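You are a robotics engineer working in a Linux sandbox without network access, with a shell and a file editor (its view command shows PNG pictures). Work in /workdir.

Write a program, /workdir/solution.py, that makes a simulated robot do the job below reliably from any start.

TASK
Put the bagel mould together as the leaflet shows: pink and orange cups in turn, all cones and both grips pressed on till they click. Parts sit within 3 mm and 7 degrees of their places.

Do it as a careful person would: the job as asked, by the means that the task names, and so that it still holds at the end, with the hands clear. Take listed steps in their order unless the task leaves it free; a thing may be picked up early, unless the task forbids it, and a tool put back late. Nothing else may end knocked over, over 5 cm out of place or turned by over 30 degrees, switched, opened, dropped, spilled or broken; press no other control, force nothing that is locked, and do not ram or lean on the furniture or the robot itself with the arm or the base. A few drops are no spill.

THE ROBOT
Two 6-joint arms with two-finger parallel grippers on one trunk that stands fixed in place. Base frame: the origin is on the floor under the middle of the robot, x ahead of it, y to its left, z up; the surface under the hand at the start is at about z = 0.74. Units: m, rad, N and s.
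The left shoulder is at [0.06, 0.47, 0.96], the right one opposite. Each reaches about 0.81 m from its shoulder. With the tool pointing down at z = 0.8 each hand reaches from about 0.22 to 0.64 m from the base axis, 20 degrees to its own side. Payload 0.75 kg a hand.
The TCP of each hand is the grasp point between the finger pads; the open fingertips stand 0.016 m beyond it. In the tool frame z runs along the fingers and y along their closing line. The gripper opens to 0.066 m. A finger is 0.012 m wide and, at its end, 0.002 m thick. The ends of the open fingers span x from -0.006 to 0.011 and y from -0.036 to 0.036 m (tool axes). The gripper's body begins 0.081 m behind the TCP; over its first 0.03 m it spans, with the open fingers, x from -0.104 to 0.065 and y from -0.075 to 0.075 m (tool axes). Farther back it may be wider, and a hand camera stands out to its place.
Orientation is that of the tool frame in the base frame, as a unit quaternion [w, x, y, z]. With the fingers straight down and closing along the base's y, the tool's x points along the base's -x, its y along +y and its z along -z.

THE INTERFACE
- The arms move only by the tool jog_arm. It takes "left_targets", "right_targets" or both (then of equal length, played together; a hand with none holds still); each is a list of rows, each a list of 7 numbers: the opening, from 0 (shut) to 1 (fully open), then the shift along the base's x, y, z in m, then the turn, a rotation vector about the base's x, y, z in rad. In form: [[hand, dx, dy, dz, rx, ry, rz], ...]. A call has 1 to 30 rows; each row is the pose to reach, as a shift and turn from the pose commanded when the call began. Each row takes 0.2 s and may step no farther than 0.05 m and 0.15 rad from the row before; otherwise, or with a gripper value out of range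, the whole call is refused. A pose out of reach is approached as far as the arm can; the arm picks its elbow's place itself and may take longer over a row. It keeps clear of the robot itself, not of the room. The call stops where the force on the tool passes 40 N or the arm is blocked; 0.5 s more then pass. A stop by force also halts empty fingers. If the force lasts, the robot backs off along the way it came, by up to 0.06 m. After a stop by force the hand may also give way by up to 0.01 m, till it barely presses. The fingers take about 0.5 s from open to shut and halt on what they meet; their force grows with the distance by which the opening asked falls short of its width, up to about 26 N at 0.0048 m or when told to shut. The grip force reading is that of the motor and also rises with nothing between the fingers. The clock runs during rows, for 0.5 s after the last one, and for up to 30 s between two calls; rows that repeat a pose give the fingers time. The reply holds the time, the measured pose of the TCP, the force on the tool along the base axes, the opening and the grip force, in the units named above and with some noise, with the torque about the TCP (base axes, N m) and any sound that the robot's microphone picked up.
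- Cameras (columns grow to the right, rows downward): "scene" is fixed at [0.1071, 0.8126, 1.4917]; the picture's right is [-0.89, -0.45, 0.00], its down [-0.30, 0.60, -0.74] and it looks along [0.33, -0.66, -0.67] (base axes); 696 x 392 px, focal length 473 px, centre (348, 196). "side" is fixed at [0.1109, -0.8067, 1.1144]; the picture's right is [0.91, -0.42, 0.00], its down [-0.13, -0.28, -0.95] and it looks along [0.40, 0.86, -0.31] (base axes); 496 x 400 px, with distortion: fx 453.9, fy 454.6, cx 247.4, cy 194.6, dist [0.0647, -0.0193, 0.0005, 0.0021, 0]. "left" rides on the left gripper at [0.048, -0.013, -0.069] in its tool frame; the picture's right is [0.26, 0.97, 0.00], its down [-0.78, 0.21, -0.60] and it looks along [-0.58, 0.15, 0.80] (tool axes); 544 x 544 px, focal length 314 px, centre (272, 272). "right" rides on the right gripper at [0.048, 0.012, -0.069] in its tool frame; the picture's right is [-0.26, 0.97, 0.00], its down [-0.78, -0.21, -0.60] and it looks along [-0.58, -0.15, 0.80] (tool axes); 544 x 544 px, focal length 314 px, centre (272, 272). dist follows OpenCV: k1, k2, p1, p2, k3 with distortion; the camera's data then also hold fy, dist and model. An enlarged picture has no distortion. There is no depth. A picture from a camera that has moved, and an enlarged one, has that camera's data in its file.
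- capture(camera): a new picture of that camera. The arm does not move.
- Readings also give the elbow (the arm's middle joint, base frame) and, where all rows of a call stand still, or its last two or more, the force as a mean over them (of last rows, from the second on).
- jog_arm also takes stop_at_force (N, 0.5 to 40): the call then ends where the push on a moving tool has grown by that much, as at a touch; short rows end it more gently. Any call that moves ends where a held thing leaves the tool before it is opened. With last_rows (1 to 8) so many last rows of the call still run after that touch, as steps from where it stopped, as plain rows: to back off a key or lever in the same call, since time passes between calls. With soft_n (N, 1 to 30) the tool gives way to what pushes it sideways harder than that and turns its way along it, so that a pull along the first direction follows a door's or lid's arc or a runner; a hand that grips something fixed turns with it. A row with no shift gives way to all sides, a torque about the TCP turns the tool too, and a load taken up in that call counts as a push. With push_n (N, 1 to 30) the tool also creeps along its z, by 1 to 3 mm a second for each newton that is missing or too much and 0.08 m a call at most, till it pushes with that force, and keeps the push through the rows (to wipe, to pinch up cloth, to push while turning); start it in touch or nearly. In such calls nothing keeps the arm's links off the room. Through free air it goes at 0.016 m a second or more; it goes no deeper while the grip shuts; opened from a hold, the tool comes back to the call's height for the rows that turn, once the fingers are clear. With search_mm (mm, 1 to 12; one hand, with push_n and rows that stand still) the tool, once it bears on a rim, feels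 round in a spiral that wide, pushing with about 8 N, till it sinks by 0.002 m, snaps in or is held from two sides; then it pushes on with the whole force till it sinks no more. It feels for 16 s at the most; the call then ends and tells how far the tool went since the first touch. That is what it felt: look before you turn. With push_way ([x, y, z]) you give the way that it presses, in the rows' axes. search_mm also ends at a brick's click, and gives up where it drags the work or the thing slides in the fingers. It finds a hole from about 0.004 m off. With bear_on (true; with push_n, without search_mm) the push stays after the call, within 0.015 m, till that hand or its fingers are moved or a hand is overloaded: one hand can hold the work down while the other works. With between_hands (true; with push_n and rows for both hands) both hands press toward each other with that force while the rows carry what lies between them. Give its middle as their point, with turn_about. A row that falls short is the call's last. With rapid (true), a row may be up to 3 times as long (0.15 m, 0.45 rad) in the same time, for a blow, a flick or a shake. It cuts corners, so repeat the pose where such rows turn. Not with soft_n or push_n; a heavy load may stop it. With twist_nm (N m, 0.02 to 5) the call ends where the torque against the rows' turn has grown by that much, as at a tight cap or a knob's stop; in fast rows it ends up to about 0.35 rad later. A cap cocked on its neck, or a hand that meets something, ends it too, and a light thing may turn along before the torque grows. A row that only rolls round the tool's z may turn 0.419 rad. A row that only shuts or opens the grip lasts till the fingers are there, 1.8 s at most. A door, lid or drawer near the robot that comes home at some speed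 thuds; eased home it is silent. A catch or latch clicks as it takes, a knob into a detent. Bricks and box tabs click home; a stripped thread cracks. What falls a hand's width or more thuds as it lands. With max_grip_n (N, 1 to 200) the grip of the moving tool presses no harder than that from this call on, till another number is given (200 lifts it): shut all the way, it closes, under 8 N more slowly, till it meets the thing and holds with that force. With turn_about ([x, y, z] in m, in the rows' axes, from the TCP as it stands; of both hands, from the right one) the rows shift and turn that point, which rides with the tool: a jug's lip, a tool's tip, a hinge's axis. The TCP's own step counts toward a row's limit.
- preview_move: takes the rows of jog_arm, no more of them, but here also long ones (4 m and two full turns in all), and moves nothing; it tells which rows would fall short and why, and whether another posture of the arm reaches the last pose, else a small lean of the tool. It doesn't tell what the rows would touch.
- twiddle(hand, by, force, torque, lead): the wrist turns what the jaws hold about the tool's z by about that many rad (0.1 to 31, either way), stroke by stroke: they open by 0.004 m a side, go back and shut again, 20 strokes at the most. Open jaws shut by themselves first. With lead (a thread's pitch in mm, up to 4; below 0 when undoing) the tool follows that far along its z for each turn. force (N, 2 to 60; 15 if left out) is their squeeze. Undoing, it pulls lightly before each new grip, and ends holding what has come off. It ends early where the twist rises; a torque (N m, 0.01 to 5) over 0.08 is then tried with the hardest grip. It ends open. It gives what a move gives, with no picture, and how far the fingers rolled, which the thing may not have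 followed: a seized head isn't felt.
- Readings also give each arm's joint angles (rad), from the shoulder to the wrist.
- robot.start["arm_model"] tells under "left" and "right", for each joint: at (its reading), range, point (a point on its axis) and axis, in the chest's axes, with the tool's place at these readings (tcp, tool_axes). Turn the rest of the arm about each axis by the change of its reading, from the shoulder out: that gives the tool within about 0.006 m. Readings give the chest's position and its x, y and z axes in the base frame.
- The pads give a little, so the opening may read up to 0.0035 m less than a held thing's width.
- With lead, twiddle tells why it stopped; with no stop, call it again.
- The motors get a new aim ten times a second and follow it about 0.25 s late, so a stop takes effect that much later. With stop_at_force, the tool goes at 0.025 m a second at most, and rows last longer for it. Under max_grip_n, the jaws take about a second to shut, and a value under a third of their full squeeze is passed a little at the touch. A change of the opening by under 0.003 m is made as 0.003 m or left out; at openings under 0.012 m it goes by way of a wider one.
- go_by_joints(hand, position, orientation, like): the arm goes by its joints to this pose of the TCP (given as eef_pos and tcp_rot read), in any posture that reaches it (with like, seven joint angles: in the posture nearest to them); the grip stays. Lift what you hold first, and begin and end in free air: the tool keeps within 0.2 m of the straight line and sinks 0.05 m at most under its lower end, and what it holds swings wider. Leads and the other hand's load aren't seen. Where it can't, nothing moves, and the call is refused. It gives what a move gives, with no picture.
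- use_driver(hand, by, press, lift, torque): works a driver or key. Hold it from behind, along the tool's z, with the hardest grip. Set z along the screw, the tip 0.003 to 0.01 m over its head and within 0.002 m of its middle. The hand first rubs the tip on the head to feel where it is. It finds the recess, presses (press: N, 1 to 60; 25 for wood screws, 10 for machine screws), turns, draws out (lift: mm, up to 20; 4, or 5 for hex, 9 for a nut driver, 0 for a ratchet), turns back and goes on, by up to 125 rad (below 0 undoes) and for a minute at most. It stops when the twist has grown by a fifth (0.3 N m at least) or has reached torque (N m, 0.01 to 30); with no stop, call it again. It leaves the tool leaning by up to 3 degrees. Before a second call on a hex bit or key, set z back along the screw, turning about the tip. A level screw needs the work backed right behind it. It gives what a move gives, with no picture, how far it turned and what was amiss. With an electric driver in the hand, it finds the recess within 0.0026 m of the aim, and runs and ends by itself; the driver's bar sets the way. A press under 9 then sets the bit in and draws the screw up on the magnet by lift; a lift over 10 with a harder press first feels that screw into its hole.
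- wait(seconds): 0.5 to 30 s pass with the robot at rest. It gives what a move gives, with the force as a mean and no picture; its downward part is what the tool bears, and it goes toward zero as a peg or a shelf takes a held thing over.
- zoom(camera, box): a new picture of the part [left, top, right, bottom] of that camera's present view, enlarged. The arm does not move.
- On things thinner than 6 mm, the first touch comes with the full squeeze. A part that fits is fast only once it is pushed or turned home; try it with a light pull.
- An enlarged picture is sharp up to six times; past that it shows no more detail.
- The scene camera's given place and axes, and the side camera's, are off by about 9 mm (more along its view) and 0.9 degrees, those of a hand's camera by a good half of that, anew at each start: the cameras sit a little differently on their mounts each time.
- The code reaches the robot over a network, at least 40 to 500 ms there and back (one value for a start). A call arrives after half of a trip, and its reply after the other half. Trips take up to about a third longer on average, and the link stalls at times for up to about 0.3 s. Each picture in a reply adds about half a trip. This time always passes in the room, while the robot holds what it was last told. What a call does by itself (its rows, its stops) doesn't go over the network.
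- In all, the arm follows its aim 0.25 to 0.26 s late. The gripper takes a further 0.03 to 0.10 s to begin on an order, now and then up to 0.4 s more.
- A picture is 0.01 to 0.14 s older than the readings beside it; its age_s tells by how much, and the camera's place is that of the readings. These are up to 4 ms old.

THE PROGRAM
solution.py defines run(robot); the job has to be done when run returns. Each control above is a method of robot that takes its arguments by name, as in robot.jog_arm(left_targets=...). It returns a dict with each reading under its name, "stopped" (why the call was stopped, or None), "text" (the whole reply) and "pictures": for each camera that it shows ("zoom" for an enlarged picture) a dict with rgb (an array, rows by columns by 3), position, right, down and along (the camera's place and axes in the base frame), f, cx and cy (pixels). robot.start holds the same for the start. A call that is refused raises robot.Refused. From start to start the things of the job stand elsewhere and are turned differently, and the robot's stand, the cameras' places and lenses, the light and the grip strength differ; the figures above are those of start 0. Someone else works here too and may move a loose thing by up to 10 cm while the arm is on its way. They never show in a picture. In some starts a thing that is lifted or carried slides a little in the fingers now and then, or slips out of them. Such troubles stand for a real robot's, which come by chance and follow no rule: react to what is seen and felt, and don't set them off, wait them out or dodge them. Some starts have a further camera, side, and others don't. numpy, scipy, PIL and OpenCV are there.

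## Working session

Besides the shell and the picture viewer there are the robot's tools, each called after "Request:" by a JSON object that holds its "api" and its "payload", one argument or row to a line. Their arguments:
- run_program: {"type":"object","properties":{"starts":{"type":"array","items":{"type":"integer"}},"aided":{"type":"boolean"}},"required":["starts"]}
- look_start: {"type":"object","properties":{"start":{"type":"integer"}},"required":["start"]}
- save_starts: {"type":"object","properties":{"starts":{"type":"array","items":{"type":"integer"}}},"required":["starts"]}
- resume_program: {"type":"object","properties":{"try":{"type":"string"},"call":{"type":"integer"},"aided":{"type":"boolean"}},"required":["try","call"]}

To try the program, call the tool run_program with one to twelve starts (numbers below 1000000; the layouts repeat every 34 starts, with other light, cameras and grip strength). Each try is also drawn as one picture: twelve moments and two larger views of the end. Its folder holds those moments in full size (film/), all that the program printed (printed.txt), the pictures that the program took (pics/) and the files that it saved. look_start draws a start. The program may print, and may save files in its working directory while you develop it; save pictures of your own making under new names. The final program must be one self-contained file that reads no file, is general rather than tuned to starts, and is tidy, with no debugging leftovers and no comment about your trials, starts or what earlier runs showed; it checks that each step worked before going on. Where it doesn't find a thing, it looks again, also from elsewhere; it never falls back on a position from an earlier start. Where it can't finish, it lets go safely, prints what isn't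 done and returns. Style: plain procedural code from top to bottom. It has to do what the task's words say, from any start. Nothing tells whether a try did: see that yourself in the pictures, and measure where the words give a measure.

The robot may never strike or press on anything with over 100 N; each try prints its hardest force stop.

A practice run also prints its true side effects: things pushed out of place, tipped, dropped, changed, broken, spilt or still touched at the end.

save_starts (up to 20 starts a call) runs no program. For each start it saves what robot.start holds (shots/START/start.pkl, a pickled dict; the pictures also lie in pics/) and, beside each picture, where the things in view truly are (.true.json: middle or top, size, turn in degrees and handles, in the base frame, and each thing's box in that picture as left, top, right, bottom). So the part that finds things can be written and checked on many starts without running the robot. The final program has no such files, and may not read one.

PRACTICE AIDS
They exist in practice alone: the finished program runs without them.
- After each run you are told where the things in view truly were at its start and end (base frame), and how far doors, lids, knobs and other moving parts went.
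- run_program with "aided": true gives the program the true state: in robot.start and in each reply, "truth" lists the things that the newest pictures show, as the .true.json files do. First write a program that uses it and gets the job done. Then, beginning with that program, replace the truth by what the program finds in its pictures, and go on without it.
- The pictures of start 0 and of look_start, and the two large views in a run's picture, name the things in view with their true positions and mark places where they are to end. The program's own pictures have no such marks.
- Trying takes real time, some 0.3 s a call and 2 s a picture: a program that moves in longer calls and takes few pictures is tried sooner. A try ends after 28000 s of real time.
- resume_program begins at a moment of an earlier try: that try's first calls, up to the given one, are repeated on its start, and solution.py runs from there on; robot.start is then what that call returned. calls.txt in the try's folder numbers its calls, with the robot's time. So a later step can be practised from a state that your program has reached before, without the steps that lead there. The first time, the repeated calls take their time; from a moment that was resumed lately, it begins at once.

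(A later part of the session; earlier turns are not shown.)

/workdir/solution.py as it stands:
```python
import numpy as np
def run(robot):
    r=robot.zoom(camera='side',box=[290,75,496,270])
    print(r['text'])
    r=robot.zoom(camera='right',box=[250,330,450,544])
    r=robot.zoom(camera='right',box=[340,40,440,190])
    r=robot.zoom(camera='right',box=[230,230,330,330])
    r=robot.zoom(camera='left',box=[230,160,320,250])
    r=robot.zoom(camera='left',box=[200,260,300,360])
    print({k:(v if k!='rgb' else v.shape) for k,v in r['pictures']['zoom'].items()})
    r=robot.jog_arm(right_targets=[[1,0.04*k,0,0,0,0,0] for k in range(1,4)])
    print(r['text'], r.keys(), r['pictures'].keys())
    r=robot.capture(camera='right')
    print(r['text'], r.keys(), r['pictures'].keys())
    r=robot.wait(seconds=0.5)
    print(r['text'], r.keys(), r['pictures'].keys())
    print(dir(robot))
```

View /workdir/v/a.jpg

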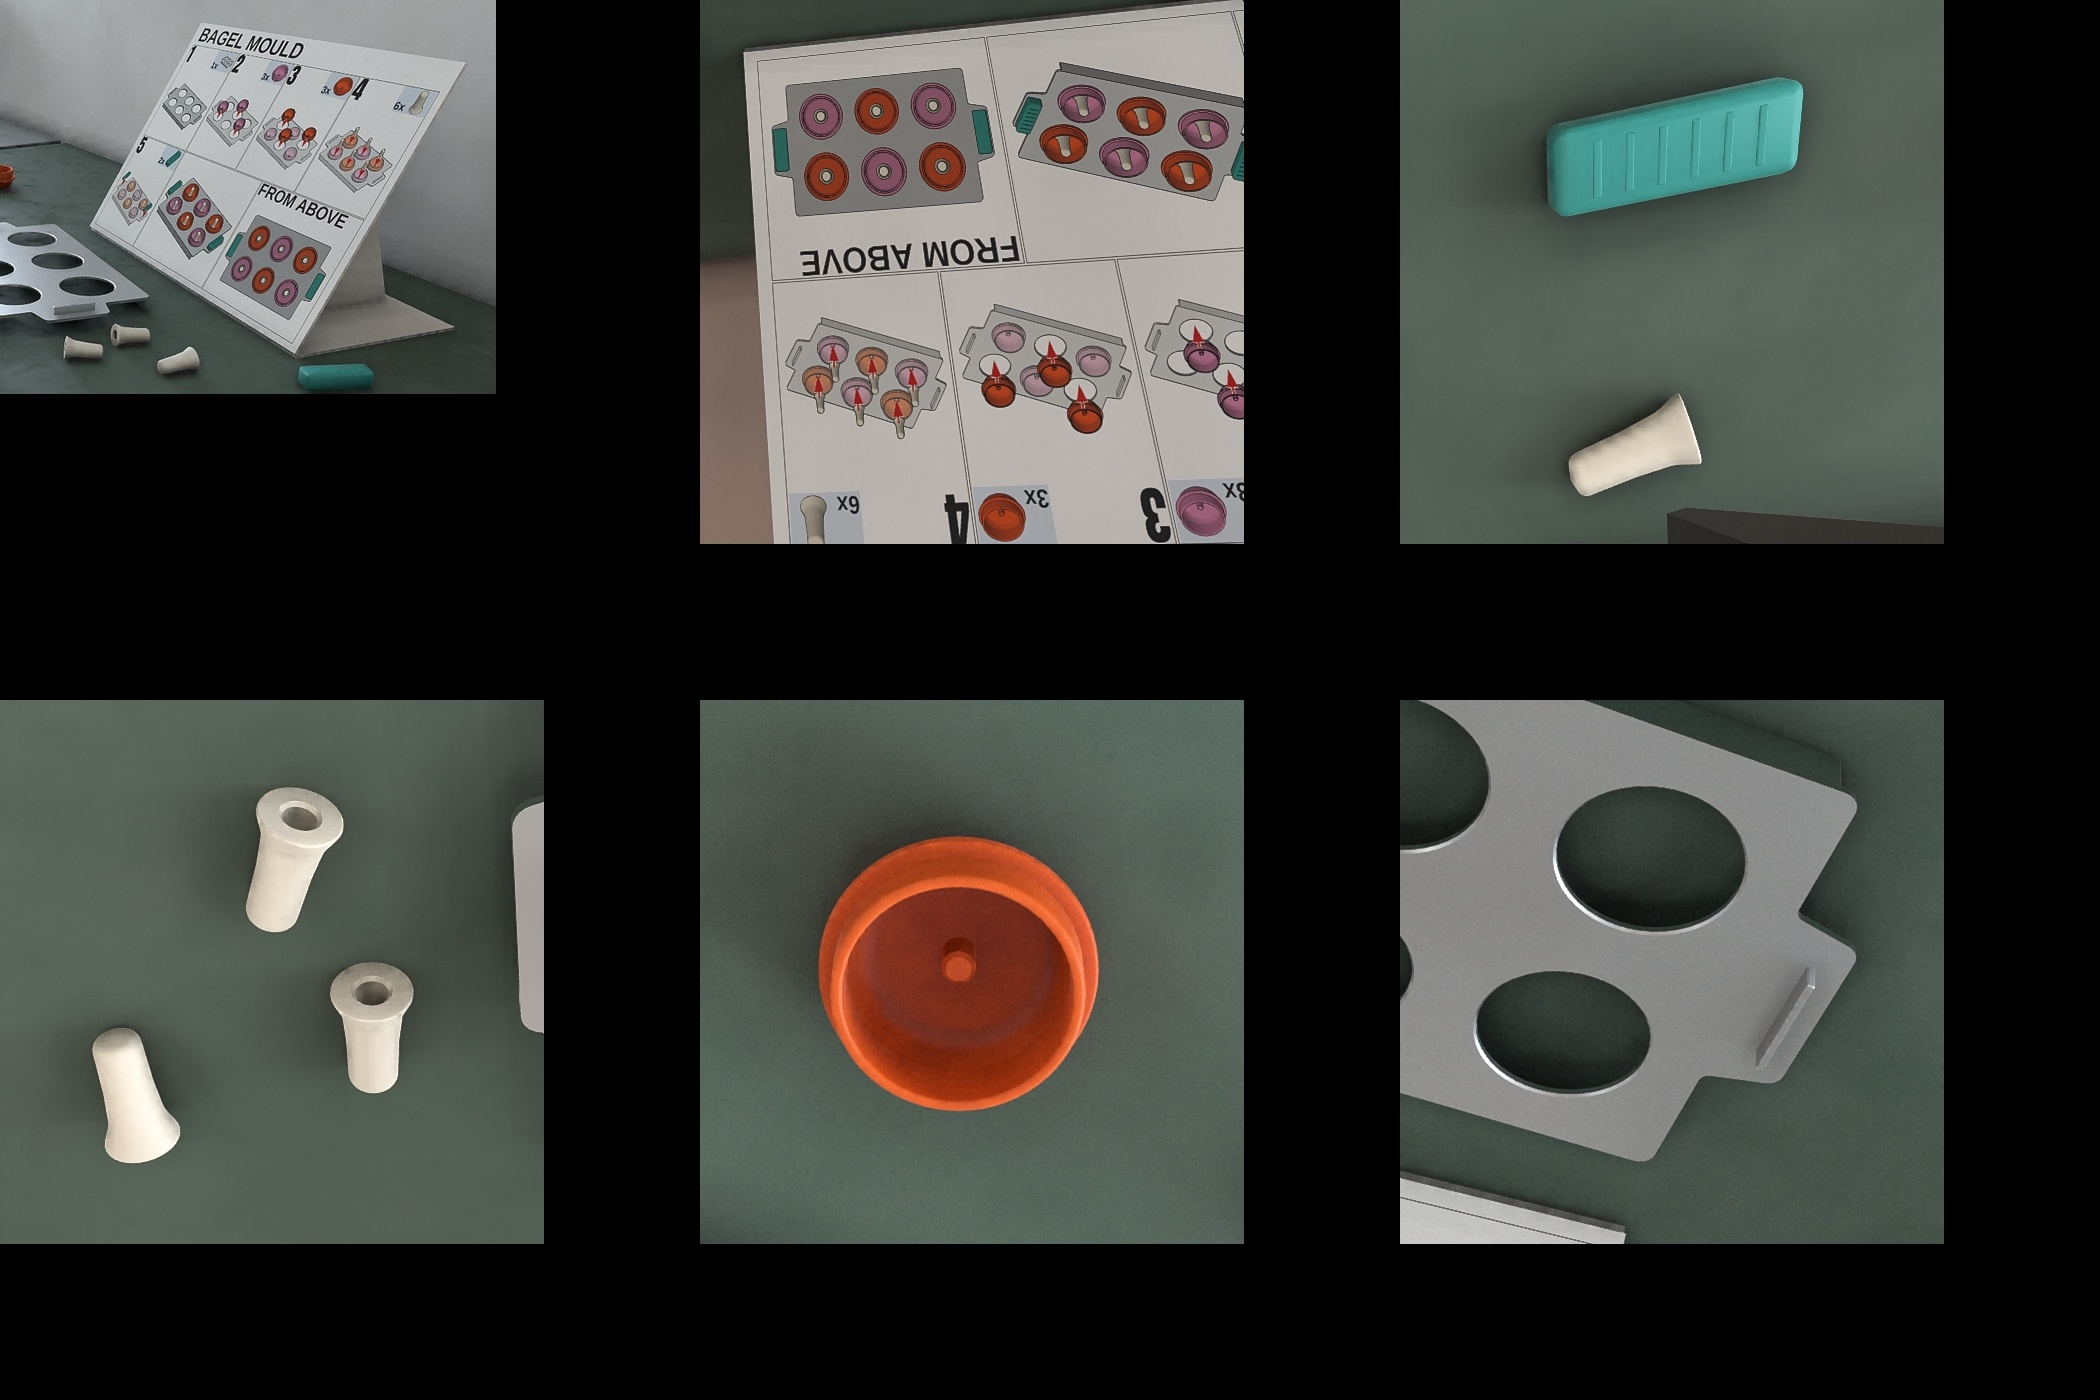

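```bash
mkdir -p /workdir/dev; cd /workdir; cat > dev/kin.py <<'E'
import numpy as np
import cv2
from scipy.spatial.transform import Rotation

SIDE = {"left": -1.0, "right": 1.0}
UPPER, UPPER_LEAN, FORE, HAND = 0.30594, 0.1974, 0.300, 0.1998
LOW = np.array([-3.054, -1.815, 0.1974, -3.054, -1.832, -3.054])
HIGH = np.array([3.054, 1.221, 3.106, 3.054, 2.199, 3.054])
UP = np.array([0.0, 0.0, 1.0])

def rot(v):
    return cv2.Rodrigues(np.asarray(v, float))[0]
def rotvec(R):
    return Rotation.from_matrix(R).as_rotvec()
def rz(a):
    c, s = np.cos(a), np.sin(a)
    return np.array([[c, -s, 0], [s, c, 0], [0, 0, 1.0]])
def ry(a):
    c, s = np.cos(a), np.sin(a)
    return np.array([[c, 0, s], [0, 1.0, 0], [-s, 0, c]])
def wrap(a):
    return (a + np.pi) % (2 * np.pi) - np.pi
def shoulder(hand):
    return np.array([0.06, -0.47 * SIDE[hand], 0.96])
def fk(hand, q):
    s = SIDE[hand]
    A = rz(s * q[0])
    B = A @ ry(q[1] + q[2])
    R = B @ rz(s * q[3]) @ ry(q[4]) @ rz(s * q[5])
    p = shoulder(hand) + UPPER * (A @ ry(q[1] + UPPER_LEAN))[:, 2] + FORE * B[:, 2] + HAND * R[:, 2]
    return p, R
def ik(hand, p, R):
    s = SIDE[hand]
    w = p - HAND * R[:, 2] - shoulder(hand)
    d = np.linalg.norm(w)
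    if d >= UPPER + FORE or d < 0.1:
        return []
    az = np.arctan2(w[1], w[0])
    bend = np.arccos((d * d - UPPER ** 2 - FORE ** 2) / (2 * UPPER * FORE))
    q1 = np.arccos(w[2] / d) - np.arctan2(FORE * np.sin(bend), UPPER + FORE * np.cos(bend)) - UPPER_LEAN
    q2 = bend + UPPER_LEAN
    W = (rz(az) @ ry(q1 + q2)).T @ R
    q4 = np.arccos(np.clip(W[2, 2], -1, 1))
    q3, q5 = np.arctan2(W[1, 2], W[0, 2]), np.arctan2(W[2, 1], -W[2, 0])
    both = [np.array([s * az, q1, q2, s * q3, q4, s * q5]),
            np.array([s * az, q1, q2, s * wrap(q3 + np.pi), -q4, s * wrap(q5 + np.pi)])]
    return [q for q in both if np.all(q > LOW) and np.all(q < HIGH)]
def tool_axes(heading, lean):
    """heading: where the camera side (tool x) points; lean>0: fingers point toward heading (camera on top)."""
    return rz(heading + np.pi) @ ry(np.pi + lean)
E
cat > dev/base.py <<'E'
import pickle
S = {}
LOG = []
def call(name, **kw):
    r = getattr(S['robot'], name)(**kw)
    if 'left_eef_pos' in r: S['r'] = r
    e = {k: v for k, v in r.items() if k != 'pictures'}
    e['pictures'] = {c: {k: v for k, v in p.items() if k != 'rgb'} for c, p in r['pictures'].items()}
    LOG.append((name, kw, e))
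    return r
def pose(h):
    r = S['r']; w, x, y, z = r[h + '_tcp_rot']
    return np.array(r[h + '_eef_pos']), Rotation.from_quat([x, y, z, w]).as_matrix()
def joints(h):
    return np.delete(np.array(S['r'][h + '_joint angles']), 2)
def send(h, poses, grip=None, **kw):
    p0, R0 = pose(h)
    if grip is not None: S[h] = grip
    for i in range(0, len(poses), 30):
        part = poses[i:i + 30]
        rows = [[S[h], *map(float, p - p0), *map(float, rotvec(R @ R0.T))] for p, R in part]
        r = call('jog_arm', **{h + '_targets': rows}, **kw)
        p0, R0 = part[-1]
        if r['stopped']:
            print('stopped', r['stopped']); break
    return r
def line(h, p, R=None, grip=None, step=0.04, **kw):
    p0, R0 = pose(h)
    if R is None: R = R0
    v = rotvec(R @ R0.T)
    n = int(max(np.linalg.norm(p - p0) / step, np.linalg.norm(v) / 0.13)) + 1
    return send(h, [(p0 + (p - p0) * k / n, rot(v * k / n) @ R0) for k in range(1, n + 1)], grip, **kw)
def swing(h, p, R, grip=None, branch=0):
    q0 = joints(h)
    qs = [q for q in ik(h, np.array(p), R) if (q[4] > 0) == (branch == 0)]
    if not qs:
        print('no ik', h, p); return None
    q1 = qs[0]
    n = 1
    while True:
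        ps = [fk(h, q0 + (q1 - q0) * k / n) for k in range(n + 1)]
        if all(np.linalg.norm(a[0] - b[0]) < 0.04 and np.linalg.norm(rotvec(a[1] @ b[1].T)) < 0.13 for a, b in zip(ps, ps[1:])): break
        n += 1
    return send(h, ps[1:], grip)
def err(h, p, R):
    a, B = pose(h)
    return np.round((a - p) * 1000, 1), np.round(np.degrees(rotvec(B @ R.T)), 2)
def begin(robot):
    S.update(robot=robot, r=robot.start, left=1.0, right=1.0)
def finish():
    pickle.dump(LOG, open('log.pkl', 'wb'))
def project(pic, P):
    d = np.asarray(P) - pic['position']
    z = d @ pic['along']
    return np.stack([pic['cx'] + pic['f'] * (d @ pic['right']) / z, pic['cy'] + pic['f'] * (d @ pic['down']) / z], -1)
def zoom_at(cam, pic, P, half):
    u, v = project(pic, P)
    H, W = pic['rgb'].shape[:2]
    u = np.clip(u, half, W - half); v = np.clip(v, half, H - half)
    return call('zoom', camera=cam, box=[int(u - half), int(v - half), int(u + half), int(v + half)])['pictures']['zoom']
E
python3 - <<'E'
import sys,pickle; sys.path.insert(0,'dev')
from kin import *
for i in (0,3,17):
    s=pickle.load(open(f'shots/{i}/start.pkl','rb'))
    for h in SIDE:
        q=np.delete(s['arm_model'][h]['at'],2); p,R=fk(h,q)
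        print(p-np.array(s['arm_model'][h]['tcp'])-[0,0,.96], np.abs(R-np.array(s['arm_model'][h]['tool_axes']).T).max(), ik(h,p,R)[0]-q)
print(tool_axes(np.pi,0).round(2), tool_axes(0,.5).round(2))
E
cat > dev/e1.py <<'E'
def run(robot):
    begin(robot)
    P = robot.start['pictures']
    h='right'
    p=np.array([0.42,-0.30,0.90]); R=tool_axes(np.radians(155),0)
    swing(h,p,R); print(err(h,p,R))
    for k in range(4):
        line(h,p,R); print(' ',err(h,p,R))
    zoom_at('side',P['side'],p+[0,0,.08],120)
    R=tool_axes(np.radians(245),0)
    swing(h,p,R); print(err(h,p,R))
    zoom_at('side',P['side'],p+[0,0,.08],120)
    line(h,p,R,grip=0.0); line(h,p,R); print(S['r']['text'])
    zoom_at('side',P['side'],p+[0,0,.03],60)
    call('capture',camera=h)
    R=tool_axes(np.radians(155),0)
    swing(h,p,R); print(err(h,p,R))
    zoom_at('side',P['side'],p+[0,0,.03],60)
    # step response to small commands
    for ax in range(3):
        for sgn in (1,-1,1):
            out=[]
            for k in range(8):
                a,A=pose(h)
                d=[0,0,0]; d[ax]=sgn*0.002
                call('jog_arm',right_targets=[[0,*d,0,0,0]])
                b,B=pose(h)
                out.append(np.round((b-a)*1000,1).tolist())
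            print(ax,sgn,out, S['r']['right_force'])
    for k in range(3):
        call('wait',seconds=1); print(pose(h)[0])
    finish()
E
cat dev/kin.py dev/base.py dev/e1.py > solution.py
```

```text
[ 1.75169397e-04 -3.59652175e-04 -7.89510867e-05] 0.0008259226067738358 [ 0.00000000e+00 -3.05311332e-16  8.88178420e-16 -7.04731412e-18
 -6.66133815e-16 -2.22044605e-16]
[ 0.00020563  0.00028302 -0.00024448] 0.0008772063966996447 [ 0.00000000e+00  1.11022302e-16 -2.22044605e-16 -1.35525272e-19
  2.22044605e-16  0.00000000e+00]
[ 3.68510824e-04 -1.60909130e-04 -5.27130728e-05] 0.0007412184126648351 [-5.55111512e-17  2.91433544e-16 -2.22044605e-16  8.67361738e-19
 -2.22044605e-16 -5.55111512e-17]
[ 0.00010702  0.00026772 -0.00032608] 0.0008775415097614769 [ 1.11022302e-16 -1.11022302e-16 -1.11022302e-16 -1.21972744e-18
  4.44089210e-16 -1.11022302e-16]
[ 0.00022007 -0.00027589 -0.00031125] 0.0008659263356256205 [ 1.11022302e-16  0.00000000e+00 -4.44089210e-16  1.02999206e-17
  4.44089210e-16  0.00000000e+00]
[ 0.00013167  0.00033739 -0.00019411] 0.000905058140143418 [ 0.00000000e+00 -3.05311332e-16  4.44089210e-16  1.79977561e-17
  0.00000000e+00  0.00000000e+00]
[[-1.  0.  0.]
 [ 0.  1. -0.]
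 [-0.  0. -1.]] [[ 0.88 -0.    0.48]
 [-0.   -1.   -0.  ]
 [ 0.48  0.   -0.88]]
```

Request:
{"api": "run_program", "payload": {
  "starts": [0]
}}

```text
start 0: the program ran to its end; ended at 98 s after 89 calls; force stops 0; side effects: none; picture: runs/004_start0/film.png
truly, at the start (base frame, m): mould frame middle [0.58, 0.071, 0.753], turned -98.0 degrees; pink ring cup middle [0.322, 0.358, 0.754], turned -102.0 degrees; orange ring cup middle [0.727, 0.446, 0.754], turned 180.0 degrees; pink ring cup middle [0.482, 0.409, 0.754], turned 108.0 degrees; orange ring cup middle [0.611, 0.548, 0.754], turned -124.0 degrees; pink ring cup middle [0.43, 0.316, 0.754], turned 93.0 degrees; orange ring cup middle [0.389, 0.161, 0.754], turned -56.0 degrees; centre cone middle [0.594, -0.199, 0.748], turned 176.0 degrees; centre cone middle [0.437, -0.007, 0.748], turned -77.0 degrees; centre cone middle [0.418, -0.389, 0.748], turned -95.0 degrees; centre cone middle [0.564, -0.294, 0.748], turned 112.0 degrees; centre cone middle [0.533, -0.139, 0.748], turned -27.0 degrees; centre cone middle [0.592, -0.13, 0.748], turned -12.0 degrees; end grip middle [0.36, 0.008, 0.748], turned -5.0 degrees; end grip middle [0.703, -0.28, 0.748], turned 70.0 degrees
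truly, at the end (base frame, m): mould frame middle [0.58, 0.071, 0.753], turned -98.0 degrees; pink ring cup middle [0.322, 0.358, 0.754], turned -102.0 degrees; orange ring cup middle [0.727, 0.446, 0.754], turned 180.0 degrees; pink ring cup middle [0.482, 0.409, 0.754], turned 108.0 degrees; orange ring cup middle [0.611, 0.548, 0.754], turned -124.0 degrees; pink ring cup middle [0.43, 0.316, 0.754], turned 93.0 degrees; orange ring cup middle [0.389, 0.161, 0.754], turned -56.0 degrees; centre cone middle [0.594, -0.199, 0.748], turned 176.0 degrees; centre cone middle [0.437, -0.007, 0.748], turned -77.0 degrees; centre cone middle [0.418, -0.389, 0.748], turned -95.0 degrees; centre cone middle [0.564, -0.294, 0.748], turned 112.0 degrees; centre cone middle [0.533, -0.139, 0.748], turned -27.0 degrees; centre cone middle [0.592, -0.13, 0.748], turned -12.0 degrees; end grip middle [0.36, 0.008, 0.748], turned -5.0 degrees; end grip middle [0.703, -0.28, 0.748], turned 70.0 degrees
y([-1.8,  2.3,  8.3]), array([ 1.4 ,  1.85, -0.32]))
time_s: 13.3
left_eef_pos: [0.2598, 0.1294, 1.0876]
left_tcp_rot: [-0.003, 0.0, 1.0, 0.005]
left_force: [-0.7, -0.1, 0.1]
left_wrist_torque: [-0.02, 0.0, -0.04]
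left_finger_gap: 0.0659
left_grasp_force: 0.1
left_joint angles: [1.04, 0.136, 0.0, 1.306, 0.0, 1.712, 1.04]
left_elbow: [0.1112, 0.3839, 1.2489]
right_eef_pos: [0.42, -0.3001, 0.9001]
right_tcp_rot: [0.001, -0.538, 0.843, -0.001]
right_force: [1.3, -0.3, 1.6]
right_wrist_torque: [-0.04, 0.14, 0.0]
right_finger_gap: 0.0
right_grasp_force: 20.3
right_joint angles: [0.442, 0.244, 0.0, 1.798, -0.003, 1.096, -0.693]
right_elbow: [0.1781, -0.414, 1.2371]
right joints allow a turn about the tool's z of: [3.665, -2.269]
chest position: [-0.0002, -0.0001, 0.9599]
chest axes: [[1.0, 0.0, 0.0], [0.0, 1.0, 0.0], [0.0, 0.0, 1.0]]
(array([-1.9, -1. , -1.2]), array([-0.76,  0.29,  0.18]))
0 1 [[0.5, 0.3, 0.0], [1.4, 1.0, -0.1], [2.0, -0.2, 0.0], [2.3, 0.2, -0.7], [2.1, -0.2, 0.0], [1.8, 0.2, -0.4], [1.6, -0.1, 0.9], [2.0, 0.1, -0.4]] [-3.7, -1.5, -0.7]
0 -1 [[0.2, 0.0, 0.1], [0.0, 0.0, -0.1], [-2.4, -0.4, -1.8], [-2.0, -0.7, -1.9], [-2.3, -0.2, -2.1], [-2.2, -0.1, -1.7], [-2.6, -0.6, -2.0], [-1.9, -0.2, -1.6]] [3.9, 1.7, -0.3]
0 1 [[0.0, 0.0, 0.1], [0.1, 0.1, 0.2], [2.1, 0.3, 1.4], [3.2, 0.6, 2.5], [2.8, 0.5, 2.5], [2.0, 0.6, 2.2], [1.8, 0.1, 1.5], [1.9, 0.1, 1.2]] [-3.9, -1.8, -0.6]
1 1 [[0.8, 0.5, -0.2], [0.3, 1.3, 0.2], [-0.2, 1.9, -0.2], [0.1, 1.2, 0.0], [0.5, 2.3, -0.6], [-0.5, 1.7, 0.4], [0.3, 2.8, 0.2], [0.3, 2.6, -0.2]] [-4.2, -2.4, -0.2]
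1 -1 [[0.1, 0.1, 0.0], [0.3, -0.6, -0.2], [0.7, -1.6, -0.1], [-0.1, -2.3, -0.9], [-0.9, -2.3, -1.5], [-0.2, -2.4, -1.3], [0.5, -1.7, -0.4], [-0.9, -2.4, -1.5]] [3.1, 2.0, -0.5]
1 1 [[-0.2, -0.2, -0.1], [-0.4, 0.8, 0.0], [-0.4, 1.0, 0.2], [-0.4, 1.9, 0.1], [0.6, 1.9, 1.4], [-0.4, 1.9, 0.1], [0.8, 2.3, 1.5], [0.1, 2.6, 1.3]] [-3.8, -2.7, -1.3]
2 1 [[0.1, 0.1, 0.6], [-0.8, 0.8, 0.3], [0.2, -0.2, 1.2], [-0.4, -0.1, 0.5], [0.4, 0.3, 1.9], [-0.1, 0.0, 0.3], [-0.9, -0.5, 0.3], [1.1, 0.3, 2.5]] [-1.7, -1.4, -1.4]
2 -1 [[0.2, 0.1, 0.2], [0.9, 0.6, 0.3], [0.2, 0.4, -0.2], [0.5, 0.3, -0.1], [0.9, 0.5, -0.7], [0.3, 0.2, -0.6], [-0.2, 0.0, -1.5], [-0.2, 0.0, -0.8]] [0.2, 0.4, 1.4]
2 1 [[-0.1, -0.1, -0.3], [-0.5, -0.3, -0.2], [-0.8, -0.5, 0.0], [-0.5, -0.2, 0.1], [-0.3, -0.2, 1.1], [-0.5, -0.3, 0.4], [-0.9, 0.0, 0.4], [0.2, -0.1, 0.9]] [-1.5, -0.8, -1.7]
[ 0.4324 -0.285   0.9041]
[ 0.4327 -0.2849  0.9046]
[ 0.4329 -0.2847  0.9048]
```

```bash
cd /workdir; head -8 runs/004_start0/printed.txt; ls runs/004_start0 runs/004_start0/pics; cat > dev/mont.py <<'E'
import sys,cv2,numpy as np,os
def mont(fs,out,cols=3,size=544,label=True):
    ims=[]
    for f in fs:
        im=cv2.imread(f) if isinstance(f,str) else f
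        s=size/max(im.shape[:2]); im=cv2.resize(im,None,fx=s,fy=s,interpolation=cv2.INTER_AREA if s<1 else cv2.INTER_LINEAR)
        im=im[:size,:size]
        im=cv2.copyMakeBorder(im,0,size-im.shape[0],0,size-im.shape[1],0)
        if label and isinstance(f,str): cv2.putText(im,os.path.basename(f)[:-4],(4,14),0,.5,(0,255,255),1)
        ims.append(im)
    while len(ims)%cols: ims.append(np.zeros_like(ims[0]))
    cv2.imwrite(out,np.vstack([np.hstack(ims[i:i+cols]) for i in range(0,len(ims),cols)]),[cv2.IMWRITE_JPEG_QUALITY,88])
if __name__=='__main__':
    mont(sys.argv[3:],'/workdir/v/a.jpg',int(sys.argv[1]),int(sys.argv[2]))
E
python3 dev/mont.py 3 500 $(ls runs/004_start0/pics/*.png | grep -v 000_)
```

```text
(array([-3.9, -0.6, -3.9]), array([-0.47,  1.04,  0.18]))
  (array([-1.7, -1.8, -3.1]), array([-0.06,  0.25,  0.18]))
  (array([ 1.1, -0.7, -0.6]), array([ 0.09, -0.14, -0.07]))
  (array([ 1.4, -0.6,  0.2]), array([ 0.09, -0.14, -0.18]))
  (array([0.9, 0.1, 0.5]), array([ 0.06, -0.25, -0.29]))
(array([-1.8,  2.3,  8.3]), array([ 1.4 ,  1.85, -0.32]))
time_s: 13.3
left_eef_pos: [0.2598, 0.1294, 1.0876]
runs/004_start0:
calls.txt
film
film.png
log.pkl
pics
printed.txt
solution.py

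runs/004_start0/pics:
000_left.json
000_left.png
000_right.json
000_right.png
000_scene.json
000_scene.png
000_side.json
000_side.png
007_zoom.json
007_zoom.png
009_zoom.json
009_zoom.png
013_zoom.json
013_zoom.png
014_right.json
014_right.png
017_zoom.json
017_zoom.png
```

View /workdir/v/a.jpg

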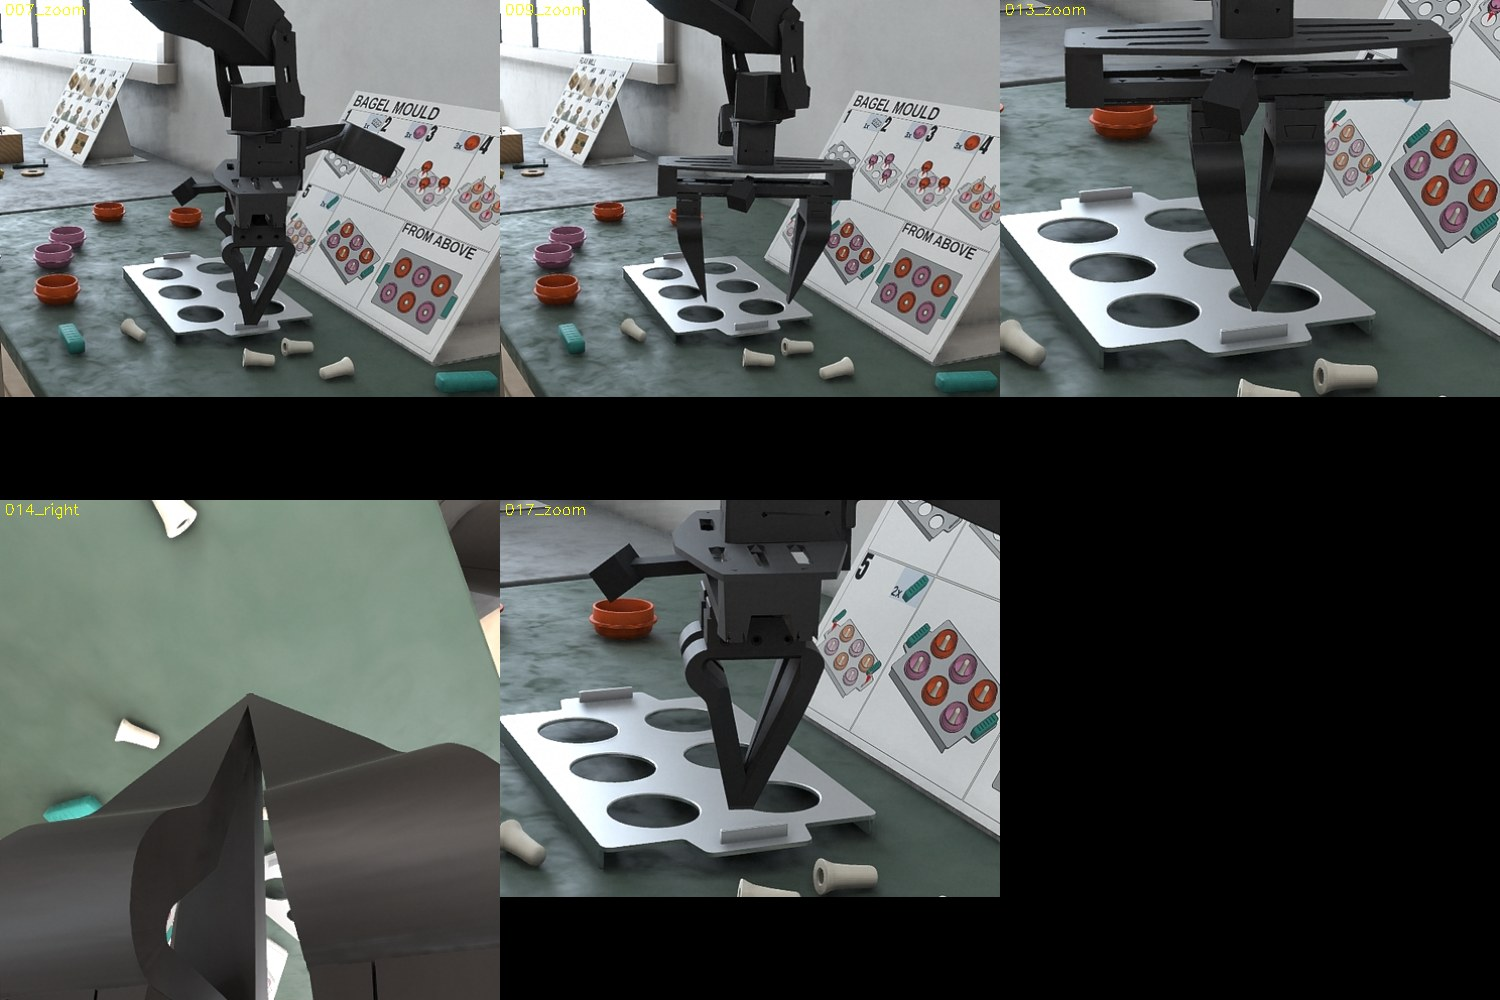

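```bash
cd /workdir; cat > dev/util.py <<'E'
import sys,json,pickle,glob,os
sys.path.insert(0,'/workdir/dev')
from kin import *
def load(f):
    f=f[:-4] if f.endswith('.png') else f
    j=json.load(open(f+'.json'))
    p={k:(np.array(v) if isinstance(v,list) else v) for k,v in j.items()}
    p['rgb']=cv2.imread(f+'.png')[:,:,::-1].copy()
    return p
def project(pic, P):
    d = np.asarray(P) - pic['position']
    z = d @ pic['along']
    return np.stack([pic['cx'] + pic['f'] * (d @ pic['right']) / z, pic['cy'] + pic['f'] * (d @ pic['down']) / z], -1)
def things(i):
    T=[]
    for f in glob.glob(f'/workdir/shots/{i%34}/pics/*.true.json'):
        for t in json.load(open(f))['things']:
            if not any(u['name']==t['name'] and u['centre']==t['centre'] for u in T): T.append(t)
    return T
E
python3 - <<'E'
import sys; sys.path.insert(0,'dev')
from util import *
L=pickle.load(open('runs/004_start0/log.pkl','rb'))
ims=[]
for n,k in (('007',5),('009',7)):
    pic=load(f'runs/004_start0/pics/{n}_zoom'); r=L[k][2]
    q=np.delete(r['right_joint angles'],2); p,R=fk('right',q)
    im=cv2.resize(pic['rgb'][:,:,::-1],None,fx=2.2,fy=2.2); im=np.clip(im*1.6,0,255).astype(np.uint8)
    for a in np.arange(-.14,.1,.02):
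        for z in np.arange(-.24,.021,.02):
            u=project(pic,p+R@np.array([a,0,z] if n=='007' else [0,a,z]))*2.2
            cv2.circle(im,tuple(u.astype(int)),3 if (abs(a)<1e-6 or abs(z)<1e-6) else 2,(0,0,255) if (round(a*100)%10==0 or round(z*100)%10==0) else (0,255,255),-1)
    ims.append(im[:,250:950])
cv2.imwrite('v/a.jpg',np.hstack(ims))
E
cat > dev/e2.py <<'E'
def low_points(p,R):
    P=np.array([[0,.036,.016],[0,-.036,.016],[.07,0,-.07],[-.125,.025,-.09],[-.125,-.025,-.09],[0.02,.075,-.07],[0.02,-.075,-.07],[-.02,.075,-.07],[-.02,-.075,-.07]])
    return p+P@R.T
def run(robot):
    begin(robot)
    T=robot.start['truth']
    T=T['things'] if isinstance(T,dict) else T
    c=np.array([t for t in T if t['name']=='mould frame'][0]['centre'])
    rng=np.random.default_rng(1)
    for h in ('right','left'):
        o='left' if h=='right' else 'right'
        s=SIDE[h]
        swing(o,np.array([0.36,0.42*s,1.0]),tool_axes(np.pi,0))
        n=0
        while n<22:
            p=c+[rng.uniform(-.2,.03),-s*rng.uniform(-.05,.2),rng.uniform(.06,.16)]
            R=tool_axes(rng.uniform(-np.pi,np.pi),rng.uniform(-.6,.65))
            qs=[q for q in ik(h,p,R) if q[4]>0.25 and q[2]>.45 and abs(q[3])<2 and abs(q[5])<2.95]
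            if not qs: continue
            cam=p+R@[.048,.012*s,-.069]; al=R@[-.58,-.15*s,.8]; dn=R@[-.78,-.21*s,-.6]
            d=c+[0,0,0]-cam; d/=np.linalg.norm(d)
            if d@al<np.cos(.5) or d@dn>0.1: continue
            q0=joints(h)
            pts=np.vstack([low_points(*fk(h,q0+(qs[0]-q0)*t)) for t in np.linspace(0,1,20)])
            if pts[:,2].min()<0.80 or pts[:,0].max()>c[0]+0.1: continue
            swing(h,p,R); e0=err(h,p,R)
            call('wait',seconds=0.5)
            call('capture',camera=h)
            print(h,qs[0].round(2),e0,err(h,p,R))
            n+=1
        a,A=pose(h)
        swing(h,np.array([0.36,-0.25*s,1.0]),tool_axes(np.pi,0))
    finish()
E
cat dev/kin.py dev/base.py dev/e2.py > solution.py
```

```text
Traceback (most recent call last):
  File "<stdin>", line 7, in <module>
KeyError: 'right_joint angles'
```

View /workdir/v/a.jpg

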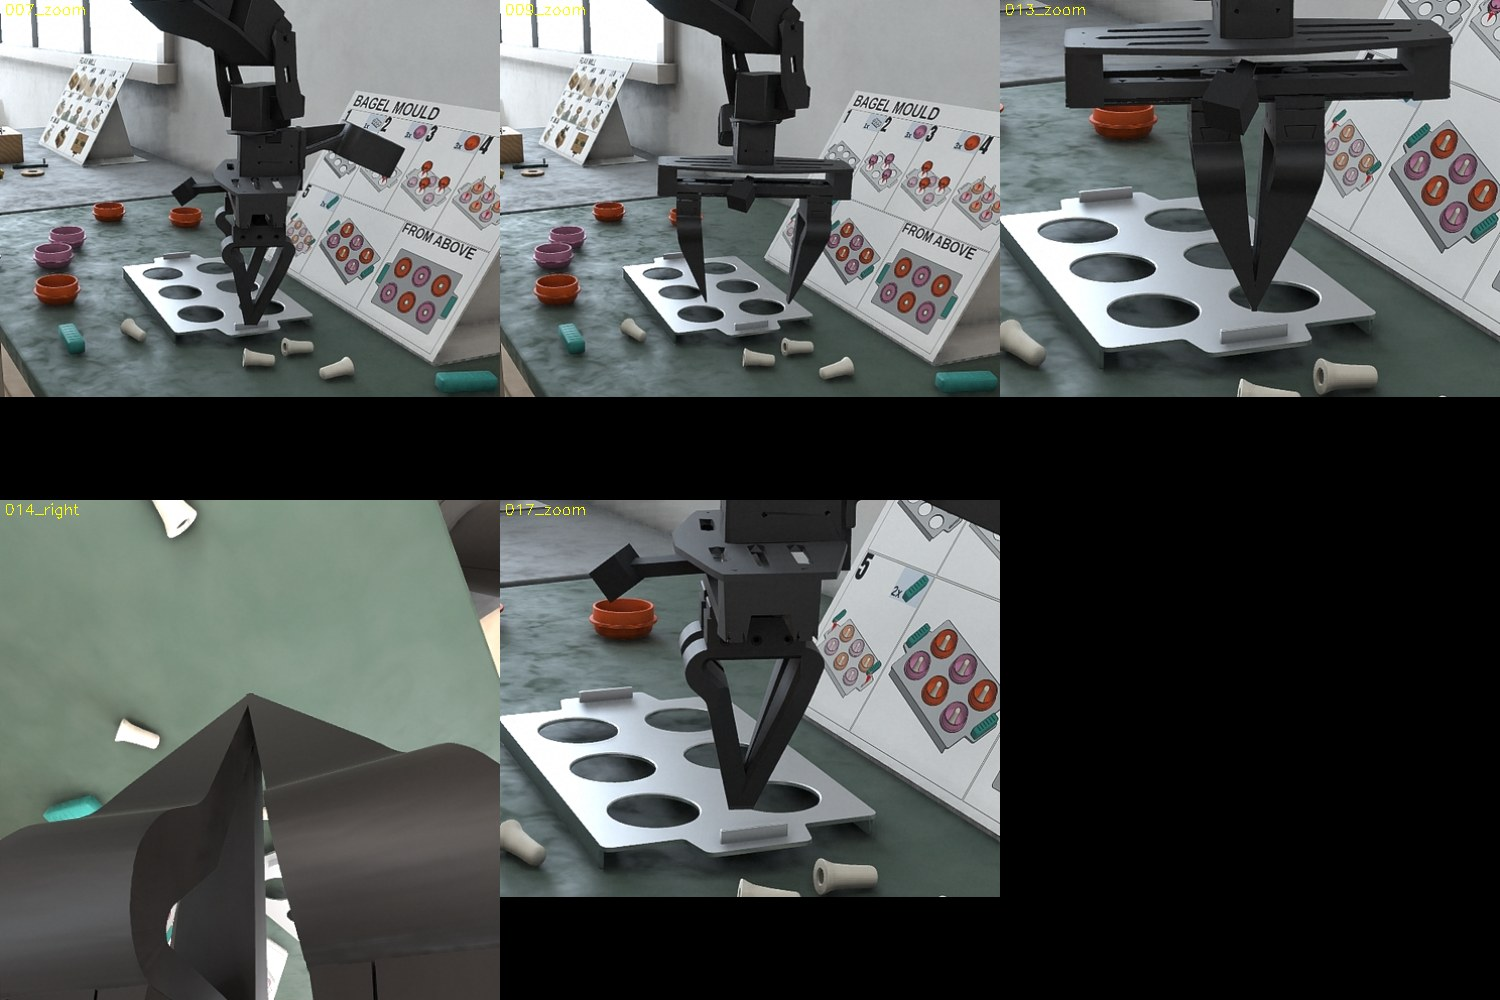

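Request:
{"api": "run_program", "payload": {
  "starts": [6,12,24],
  "aided": true
}}

```text
start 6: the simulator could not run this start; take another

start 12: the simulator could not run this start; take another

start 24: the simulator could not run this start; take another
```

```bash
cd /workdir; ls runs
```

```text
003_start0
004_start0
005_start12
005_start24
005_start6
```

```bash
cd /workdir; for d in runs/005_*; do echo $d; ls -la $d; ls $d/pics | wc -l; tail -n 4 $d/printed.txt; tail -n 3 $d/calls.txt; done; ps aux | head -20
```

```text
runs/005_start12
total 28
drwxr-xr-x 4 agent agent 4096 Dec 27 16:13 .
drwxr-xr-x 7 agent agent 4096 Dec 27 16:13 ..
drwxr-xr-x 2 agent agent 4096 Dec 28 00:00 .link
drwxr-xr-x 2 agent agent 4096 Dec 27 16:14 pics
-rw-r--r-- 1 agent agent 1292 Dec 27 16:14 printed.txt
-rw-r--r-- 1 agent agent 6081 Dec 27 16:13 solution.py
24
right [ 1.01  1.05  0.68 -0.28  1.14  0.81] (array([-0.1,  2.2, 21. ]), array([-2.34,  3.37, -0.38])) (array([ 0.1,  2.2, 21.1]), array([-2.3 ,  3.28, -0.51]))
right [ 1.05  0.17  2.09 -0.32  0.46  0.57] (array([ 5. ,  1.6, -2.9]), array([-0.98,  0.98, -0.9 ])) (array([ 3.8,  0.5, -3.3]), array([-1.19,  1.01, -0.6 ]))
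right [ 0.95  0.68  1.16  0.06  1.22 -0.64] (array([-4.7, -1.6,  5.7]), array([1.35, 1.29, 0.06])) (array([-4.7, -1.3,  5.4]), array([1.44, 1.53, 0.31]))
right [ 1.22  0.49  1.83 -0.69  0.57  1.33] (array([  3.9,  -4.9, -13.2]), array([-2.55,  0.05, -0.84])) (array([  3.9,  -4.9, -13.1]), array([-2.56, -0.06, -0.73]))
runs/005_start24
total 28
drwxr-xr-x 4 agent agent 4096 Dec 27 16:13 .
drwxr-xr-x 7 agent agent 4096 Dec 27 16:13 ..
drwxr-xr-x 2 agent agent 4096 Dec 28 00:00 .link
drwxr-xr-x 2 agent agent 4096 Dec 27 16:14 pics
-rw-r--r-- 1 agent agent 1760 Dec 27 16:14 printed.txt
-rw-r--r-- 1 agent agent 6081 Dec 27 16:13 solution.py
30
right [ 0.81  0.03  2.28 -0.1   0.37  0.16] (array([ 0.9,  2.9, -1.8]), array([-0.53,  1.18,  0.11])) (array([-0.4,  1.6, -2.7]), array([-0.69,  1.27,  0.05]))
right [ 0.79  0.52  1.44  0.08  1.1  -0.81] (array([-0.5, -2.5,  5.6]), array([ 1.68,  0.51, -0.39])) (array([ 0. , -2. ,  5.6]), array([ 1.68,  0.51, -0.39]))
right [ 1.05  0.71  1.   -0.13  1.37  1.05] (array([ 2.7, -1.7, -3.1]), array([-0.79,  0.02,  0.45])) (array([ 2.7, -1.3, -3.1]), array([-0.89, -0.21,  0.21]))
right [ 1.05  0.34  2.11 -0.81  0.39  1.33] (array([-1.8, -0.8, -8.3]), array([-1.27,  0.93, -0.47])) (array([-3. , -1.9, -8.7]), array([-1.26,  0.76,  0.14]))
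runs/005_start6
total 28
drwxr-xr-x 4 agent agent 4096 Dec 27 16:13 .
drwxr-xr-x 7 agent agent 4096 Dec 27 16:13 ..
drwxr-xr-x 2 agent agent 4096 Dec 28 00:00 .link
drwxr-xr-x 2 agent agent 4096 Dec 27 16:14 pics
-rw-r--r-- 1 agent agent 2071 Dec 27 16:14 printed.txt
-rw-r--r-- 1 agent agent 6081 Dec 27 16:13 solution.py
34
right [ 0.71 -0.09  2.44  0.04  0.34 -0.06] (array([ 1.1,  3.4, -2.6]), array([-0.08,  1.  ,  0.05])) (array([ 1.1,  2.9, -2.7]), array([-0.05,  1.01, -0.05]))
right [ 0.73  0.39  1.67  0.09  1.02 -0.88] (array([-0.5, -4.7,  5.2]), array([ 1.35,  0.19, -0.48])) (array([-0.1, -3.9,  5.7]), array([ 1.2 ,  0.34, -0.4 ]))
right [ 1.02  0.51  1.34 -0.13  1.22  1.04] (array([ 0.8, -0.2, -2.6]), array([-1.13,  0.13,  0.31])) (array([ 0.7,  0.1, -2.5]), array([-1.13, -0.09,  0.31]))
right [ 1.    0.23  2.3  -0.98  0.32  1.47] (array([-0.6,  3. , -4.7]), array([-0.96,  0.82,  0.33])) (array([-0.9,  2.6, -4.9]), array([-0.88,  0.84,  0.47]))
USER       PID %CPU %MEM    VSZ   RSS TTY      STAT START   TIME COMMAND
root         1  0.2  0.3  64976 12664 ?        S<Ll Dec27   1:21 /process_api --firecracker-init --addr 0.0.0.0:2024 --max-ws-buffer-size 32768 --block-local-connections --log-vsock-port 5002 --control-vsock-port 5001 --listen-vsock-port 2024 --tcp-readiness-only --auth-required
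root         2  0.0  0.0      0     0 ?        S    Dec27   0:00 [kthreadd]
root         3  0.0  0.0      0     0 ?        S    Dec27   0:00 [pool_workqueue_release]
root         4  0.0  0.0      0     0 ?        I<   Dec27   0:00 [kworker/R-rcu_gp]
root         5  0.0  0.0      0     0 ?        I<   Dec27   0:00 [kworker/R-sync_wq]
root         6  0.0  0.0      0     0 ?        I<   Dec27   0:00 [kworker/R-kvfree_rcu_reclaim]
root         7  0.0  0.0      0     0 ?        I<   Dec27   0:00 [kworker/R-slub_flushwq]
root         8  0.0  0.0      0     0 ?        I<   Dec27   0:00 [kworker/R-netns]
root        10  0.0  0.0      0     0 ?        I<   Dec27   0:00 [kworker/0:0H-kblockd]
root        11  0.0  0.0      0     0 ?        I    Dec27   0:01 [kworker/0:1-cgroup_pidlist_destroy]
root        13  0.0  0.0      0     0 ?        I<   Dec27   0:00 [kworker/R-mm_percpu_wq]
root        14  0.0  0.0      0     0 ?        S    Dec27   0:00 [ksoftirqd/0]
root        15  0.0  0.0      0     0 ?        I    Dec27   0:00 [rcu_preempt]
root        16  0.0  0.0      0     0 ?        S    Dec27   0:00 [rcu_exp_par_gp_kthread_worker/0]
root        17  0.0  0.0      0     0 ?        S    Dec27   0:00 [rcu_exp_gp_kthread_worker]
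root        18  0.0  0.0      0     0 ?        S    Dec27   0:00 [migration/0]
root        19  0.0  0.0      0     0 ?        I<   Dec27   0:00 [kworker/R-vmap_drain]
root        20  0.0  0.0      0     0 ?        I<   Dec27   0:00 [kworker/R-vmap_drain_helpers]
root        21  0.0  0.0      0     0 ?        S    Dec27   0:00 [cpuhp/0]tail: cannot open 'runs/005_start12/calls.txt' for reading: No such file or directory
tail: cannot open 'runs/005_start24/calls.txt' for reading: No such file or directory
tail: cannot open 'runs/005_start6/calls.txt' for reading: No such file or directory
```

```bash
cd /workdir; cat > dev/guard.py <<'E'
import faulthandler as _fh, sys as _sys
_fh.dump_traceback_later(LIMIT_S, exit=True, file=open('hang.txt', 'w'))
E
cat >> dev/util.py <<'E'
def cam_R(pic):
    M=np.array([pic['right'],pic['down'],pic['along']]).T
    u,_,v=np.linalg.svd(M); return u@v
E
timeout 100 python3 - <<'E'
import sys; sys.path.insert(0,'dev')
from util import *
# nominal mount
for h in ('left','right'):
    T=[];Rs=[]
    for i in range(0,34,3):
        s=pickle.load(open(f'shots/{i}/start.pkl','rb'))
        w,x,y,z=s[h+'_tcp_rot']; R=Rotation.from_quat([x,y,z,w]).as_matrix(); p=np.array(s[h+'_eef_pos'])
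        pic=s['pictures'][h]
        T.append(R.T@(pic['position']-p)); Rs.append(R.T@cam_R(pic))
    print(h,np.mean(T,0).round(4),np.std(T,0).round(4)); print(np.mean(Rs,0).round(4),np.std(Rs,0).round(4).max())
t=np.mean(T,0); M=np.mean(Rs,0)
P=np.array([[0,.036,.016],[0,-.036,.016],[.07,0,-.07],[-.125,.025,-.09],[-.125,-.025,-.09],[0.02,.075,-.07],[0.02,-.075,-.07],[-.02,.075,-.07],[-.02,-.075,-.07]])
for st in (6,12,24):
    pic=load(sorted(glob.glob(f'runs/005_start{st}/pics/*_right.png'))[-1])
    R=cam_R(pic)@M.T; p=pic['position']-R@t; Q=p+P@R.T
    print(st,'lowest',Q[:,2].min(),'farthest',Q[:,0].max(),'limit',things(st)[0]['centre'][0]+.1)
L=pickle.load(open('runs/004_start0/log.pkl','rb'))
ims=[]
for n,k in (('007',5),('009',7)):
    pic=load(f'runs/004_start0/pics/{n}_zoom')
    r=[e[2] for e in L[:k+1] if 'right_joint angles' in e[2]][-1]
    q=np.delete(r['right_joint angles'],2); p,R=fk('right',q)
    im=cv2.resize(pic['rgb'][:,:,::-1],None,fx=2.2,fy=2.2); im=np.clip(im*1.6,0,255).astype(np.uint8)
    for a in np.arange(-.14,.1,.02):
        for z in np.arange(-.24,.021,.02):
            u=project(pic,p+R@np.array([a,0,z] if n=='007' else [0,a,z]))*2.2
            cv2.circle(im,tuple(u.astype(int)),3 if (abs(a)<1e-6 or abs(z)<1e-6) else 2,(0,0,255) if (round(a*100)%10==0 or round(z*100)%10==0) else (0,255,255),-1)
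    ims.append(im[:,250:950])
cv2.imwrite('v/b.jpg',np.hstack(ims))
E
python3 dev/mont.py 5 360 $(ls runs/005_start6/pics/*right.png | head -15)
```

```text
left [ 0.0477 -0.0128 -0.0701] [0.0004 0.0002 0.0003]
[[ 2.561e-01 -7.756e-01 -5.769e-01]
 [ 9.666e-01  2.052e-01  1.533e-01]
 [-6.000e-04 -5.969e-01  8.023e-01]] 0.0013
right [ 0.0476  0.0132 -0.0696] [0.0008 0.0005 0.0005]
[[-2.559e-01 -7.757e-01 -5.769e-01]
 [ 9.667e-01 -2.051e-01 -1.531e-01]
 [ 4.000e-04 -5.969e-01  8.023e-01]] 0.0015
6 lowest 0.7981589811741304 farthest 0.3814554896155577 limit 0.595
12 lowest 0.789003293454682 farthest 0.36420450598615006 limit 0.576
24 lowest 0.7945015559530775 farthest 0.3895097129187939 limit 0.607
```

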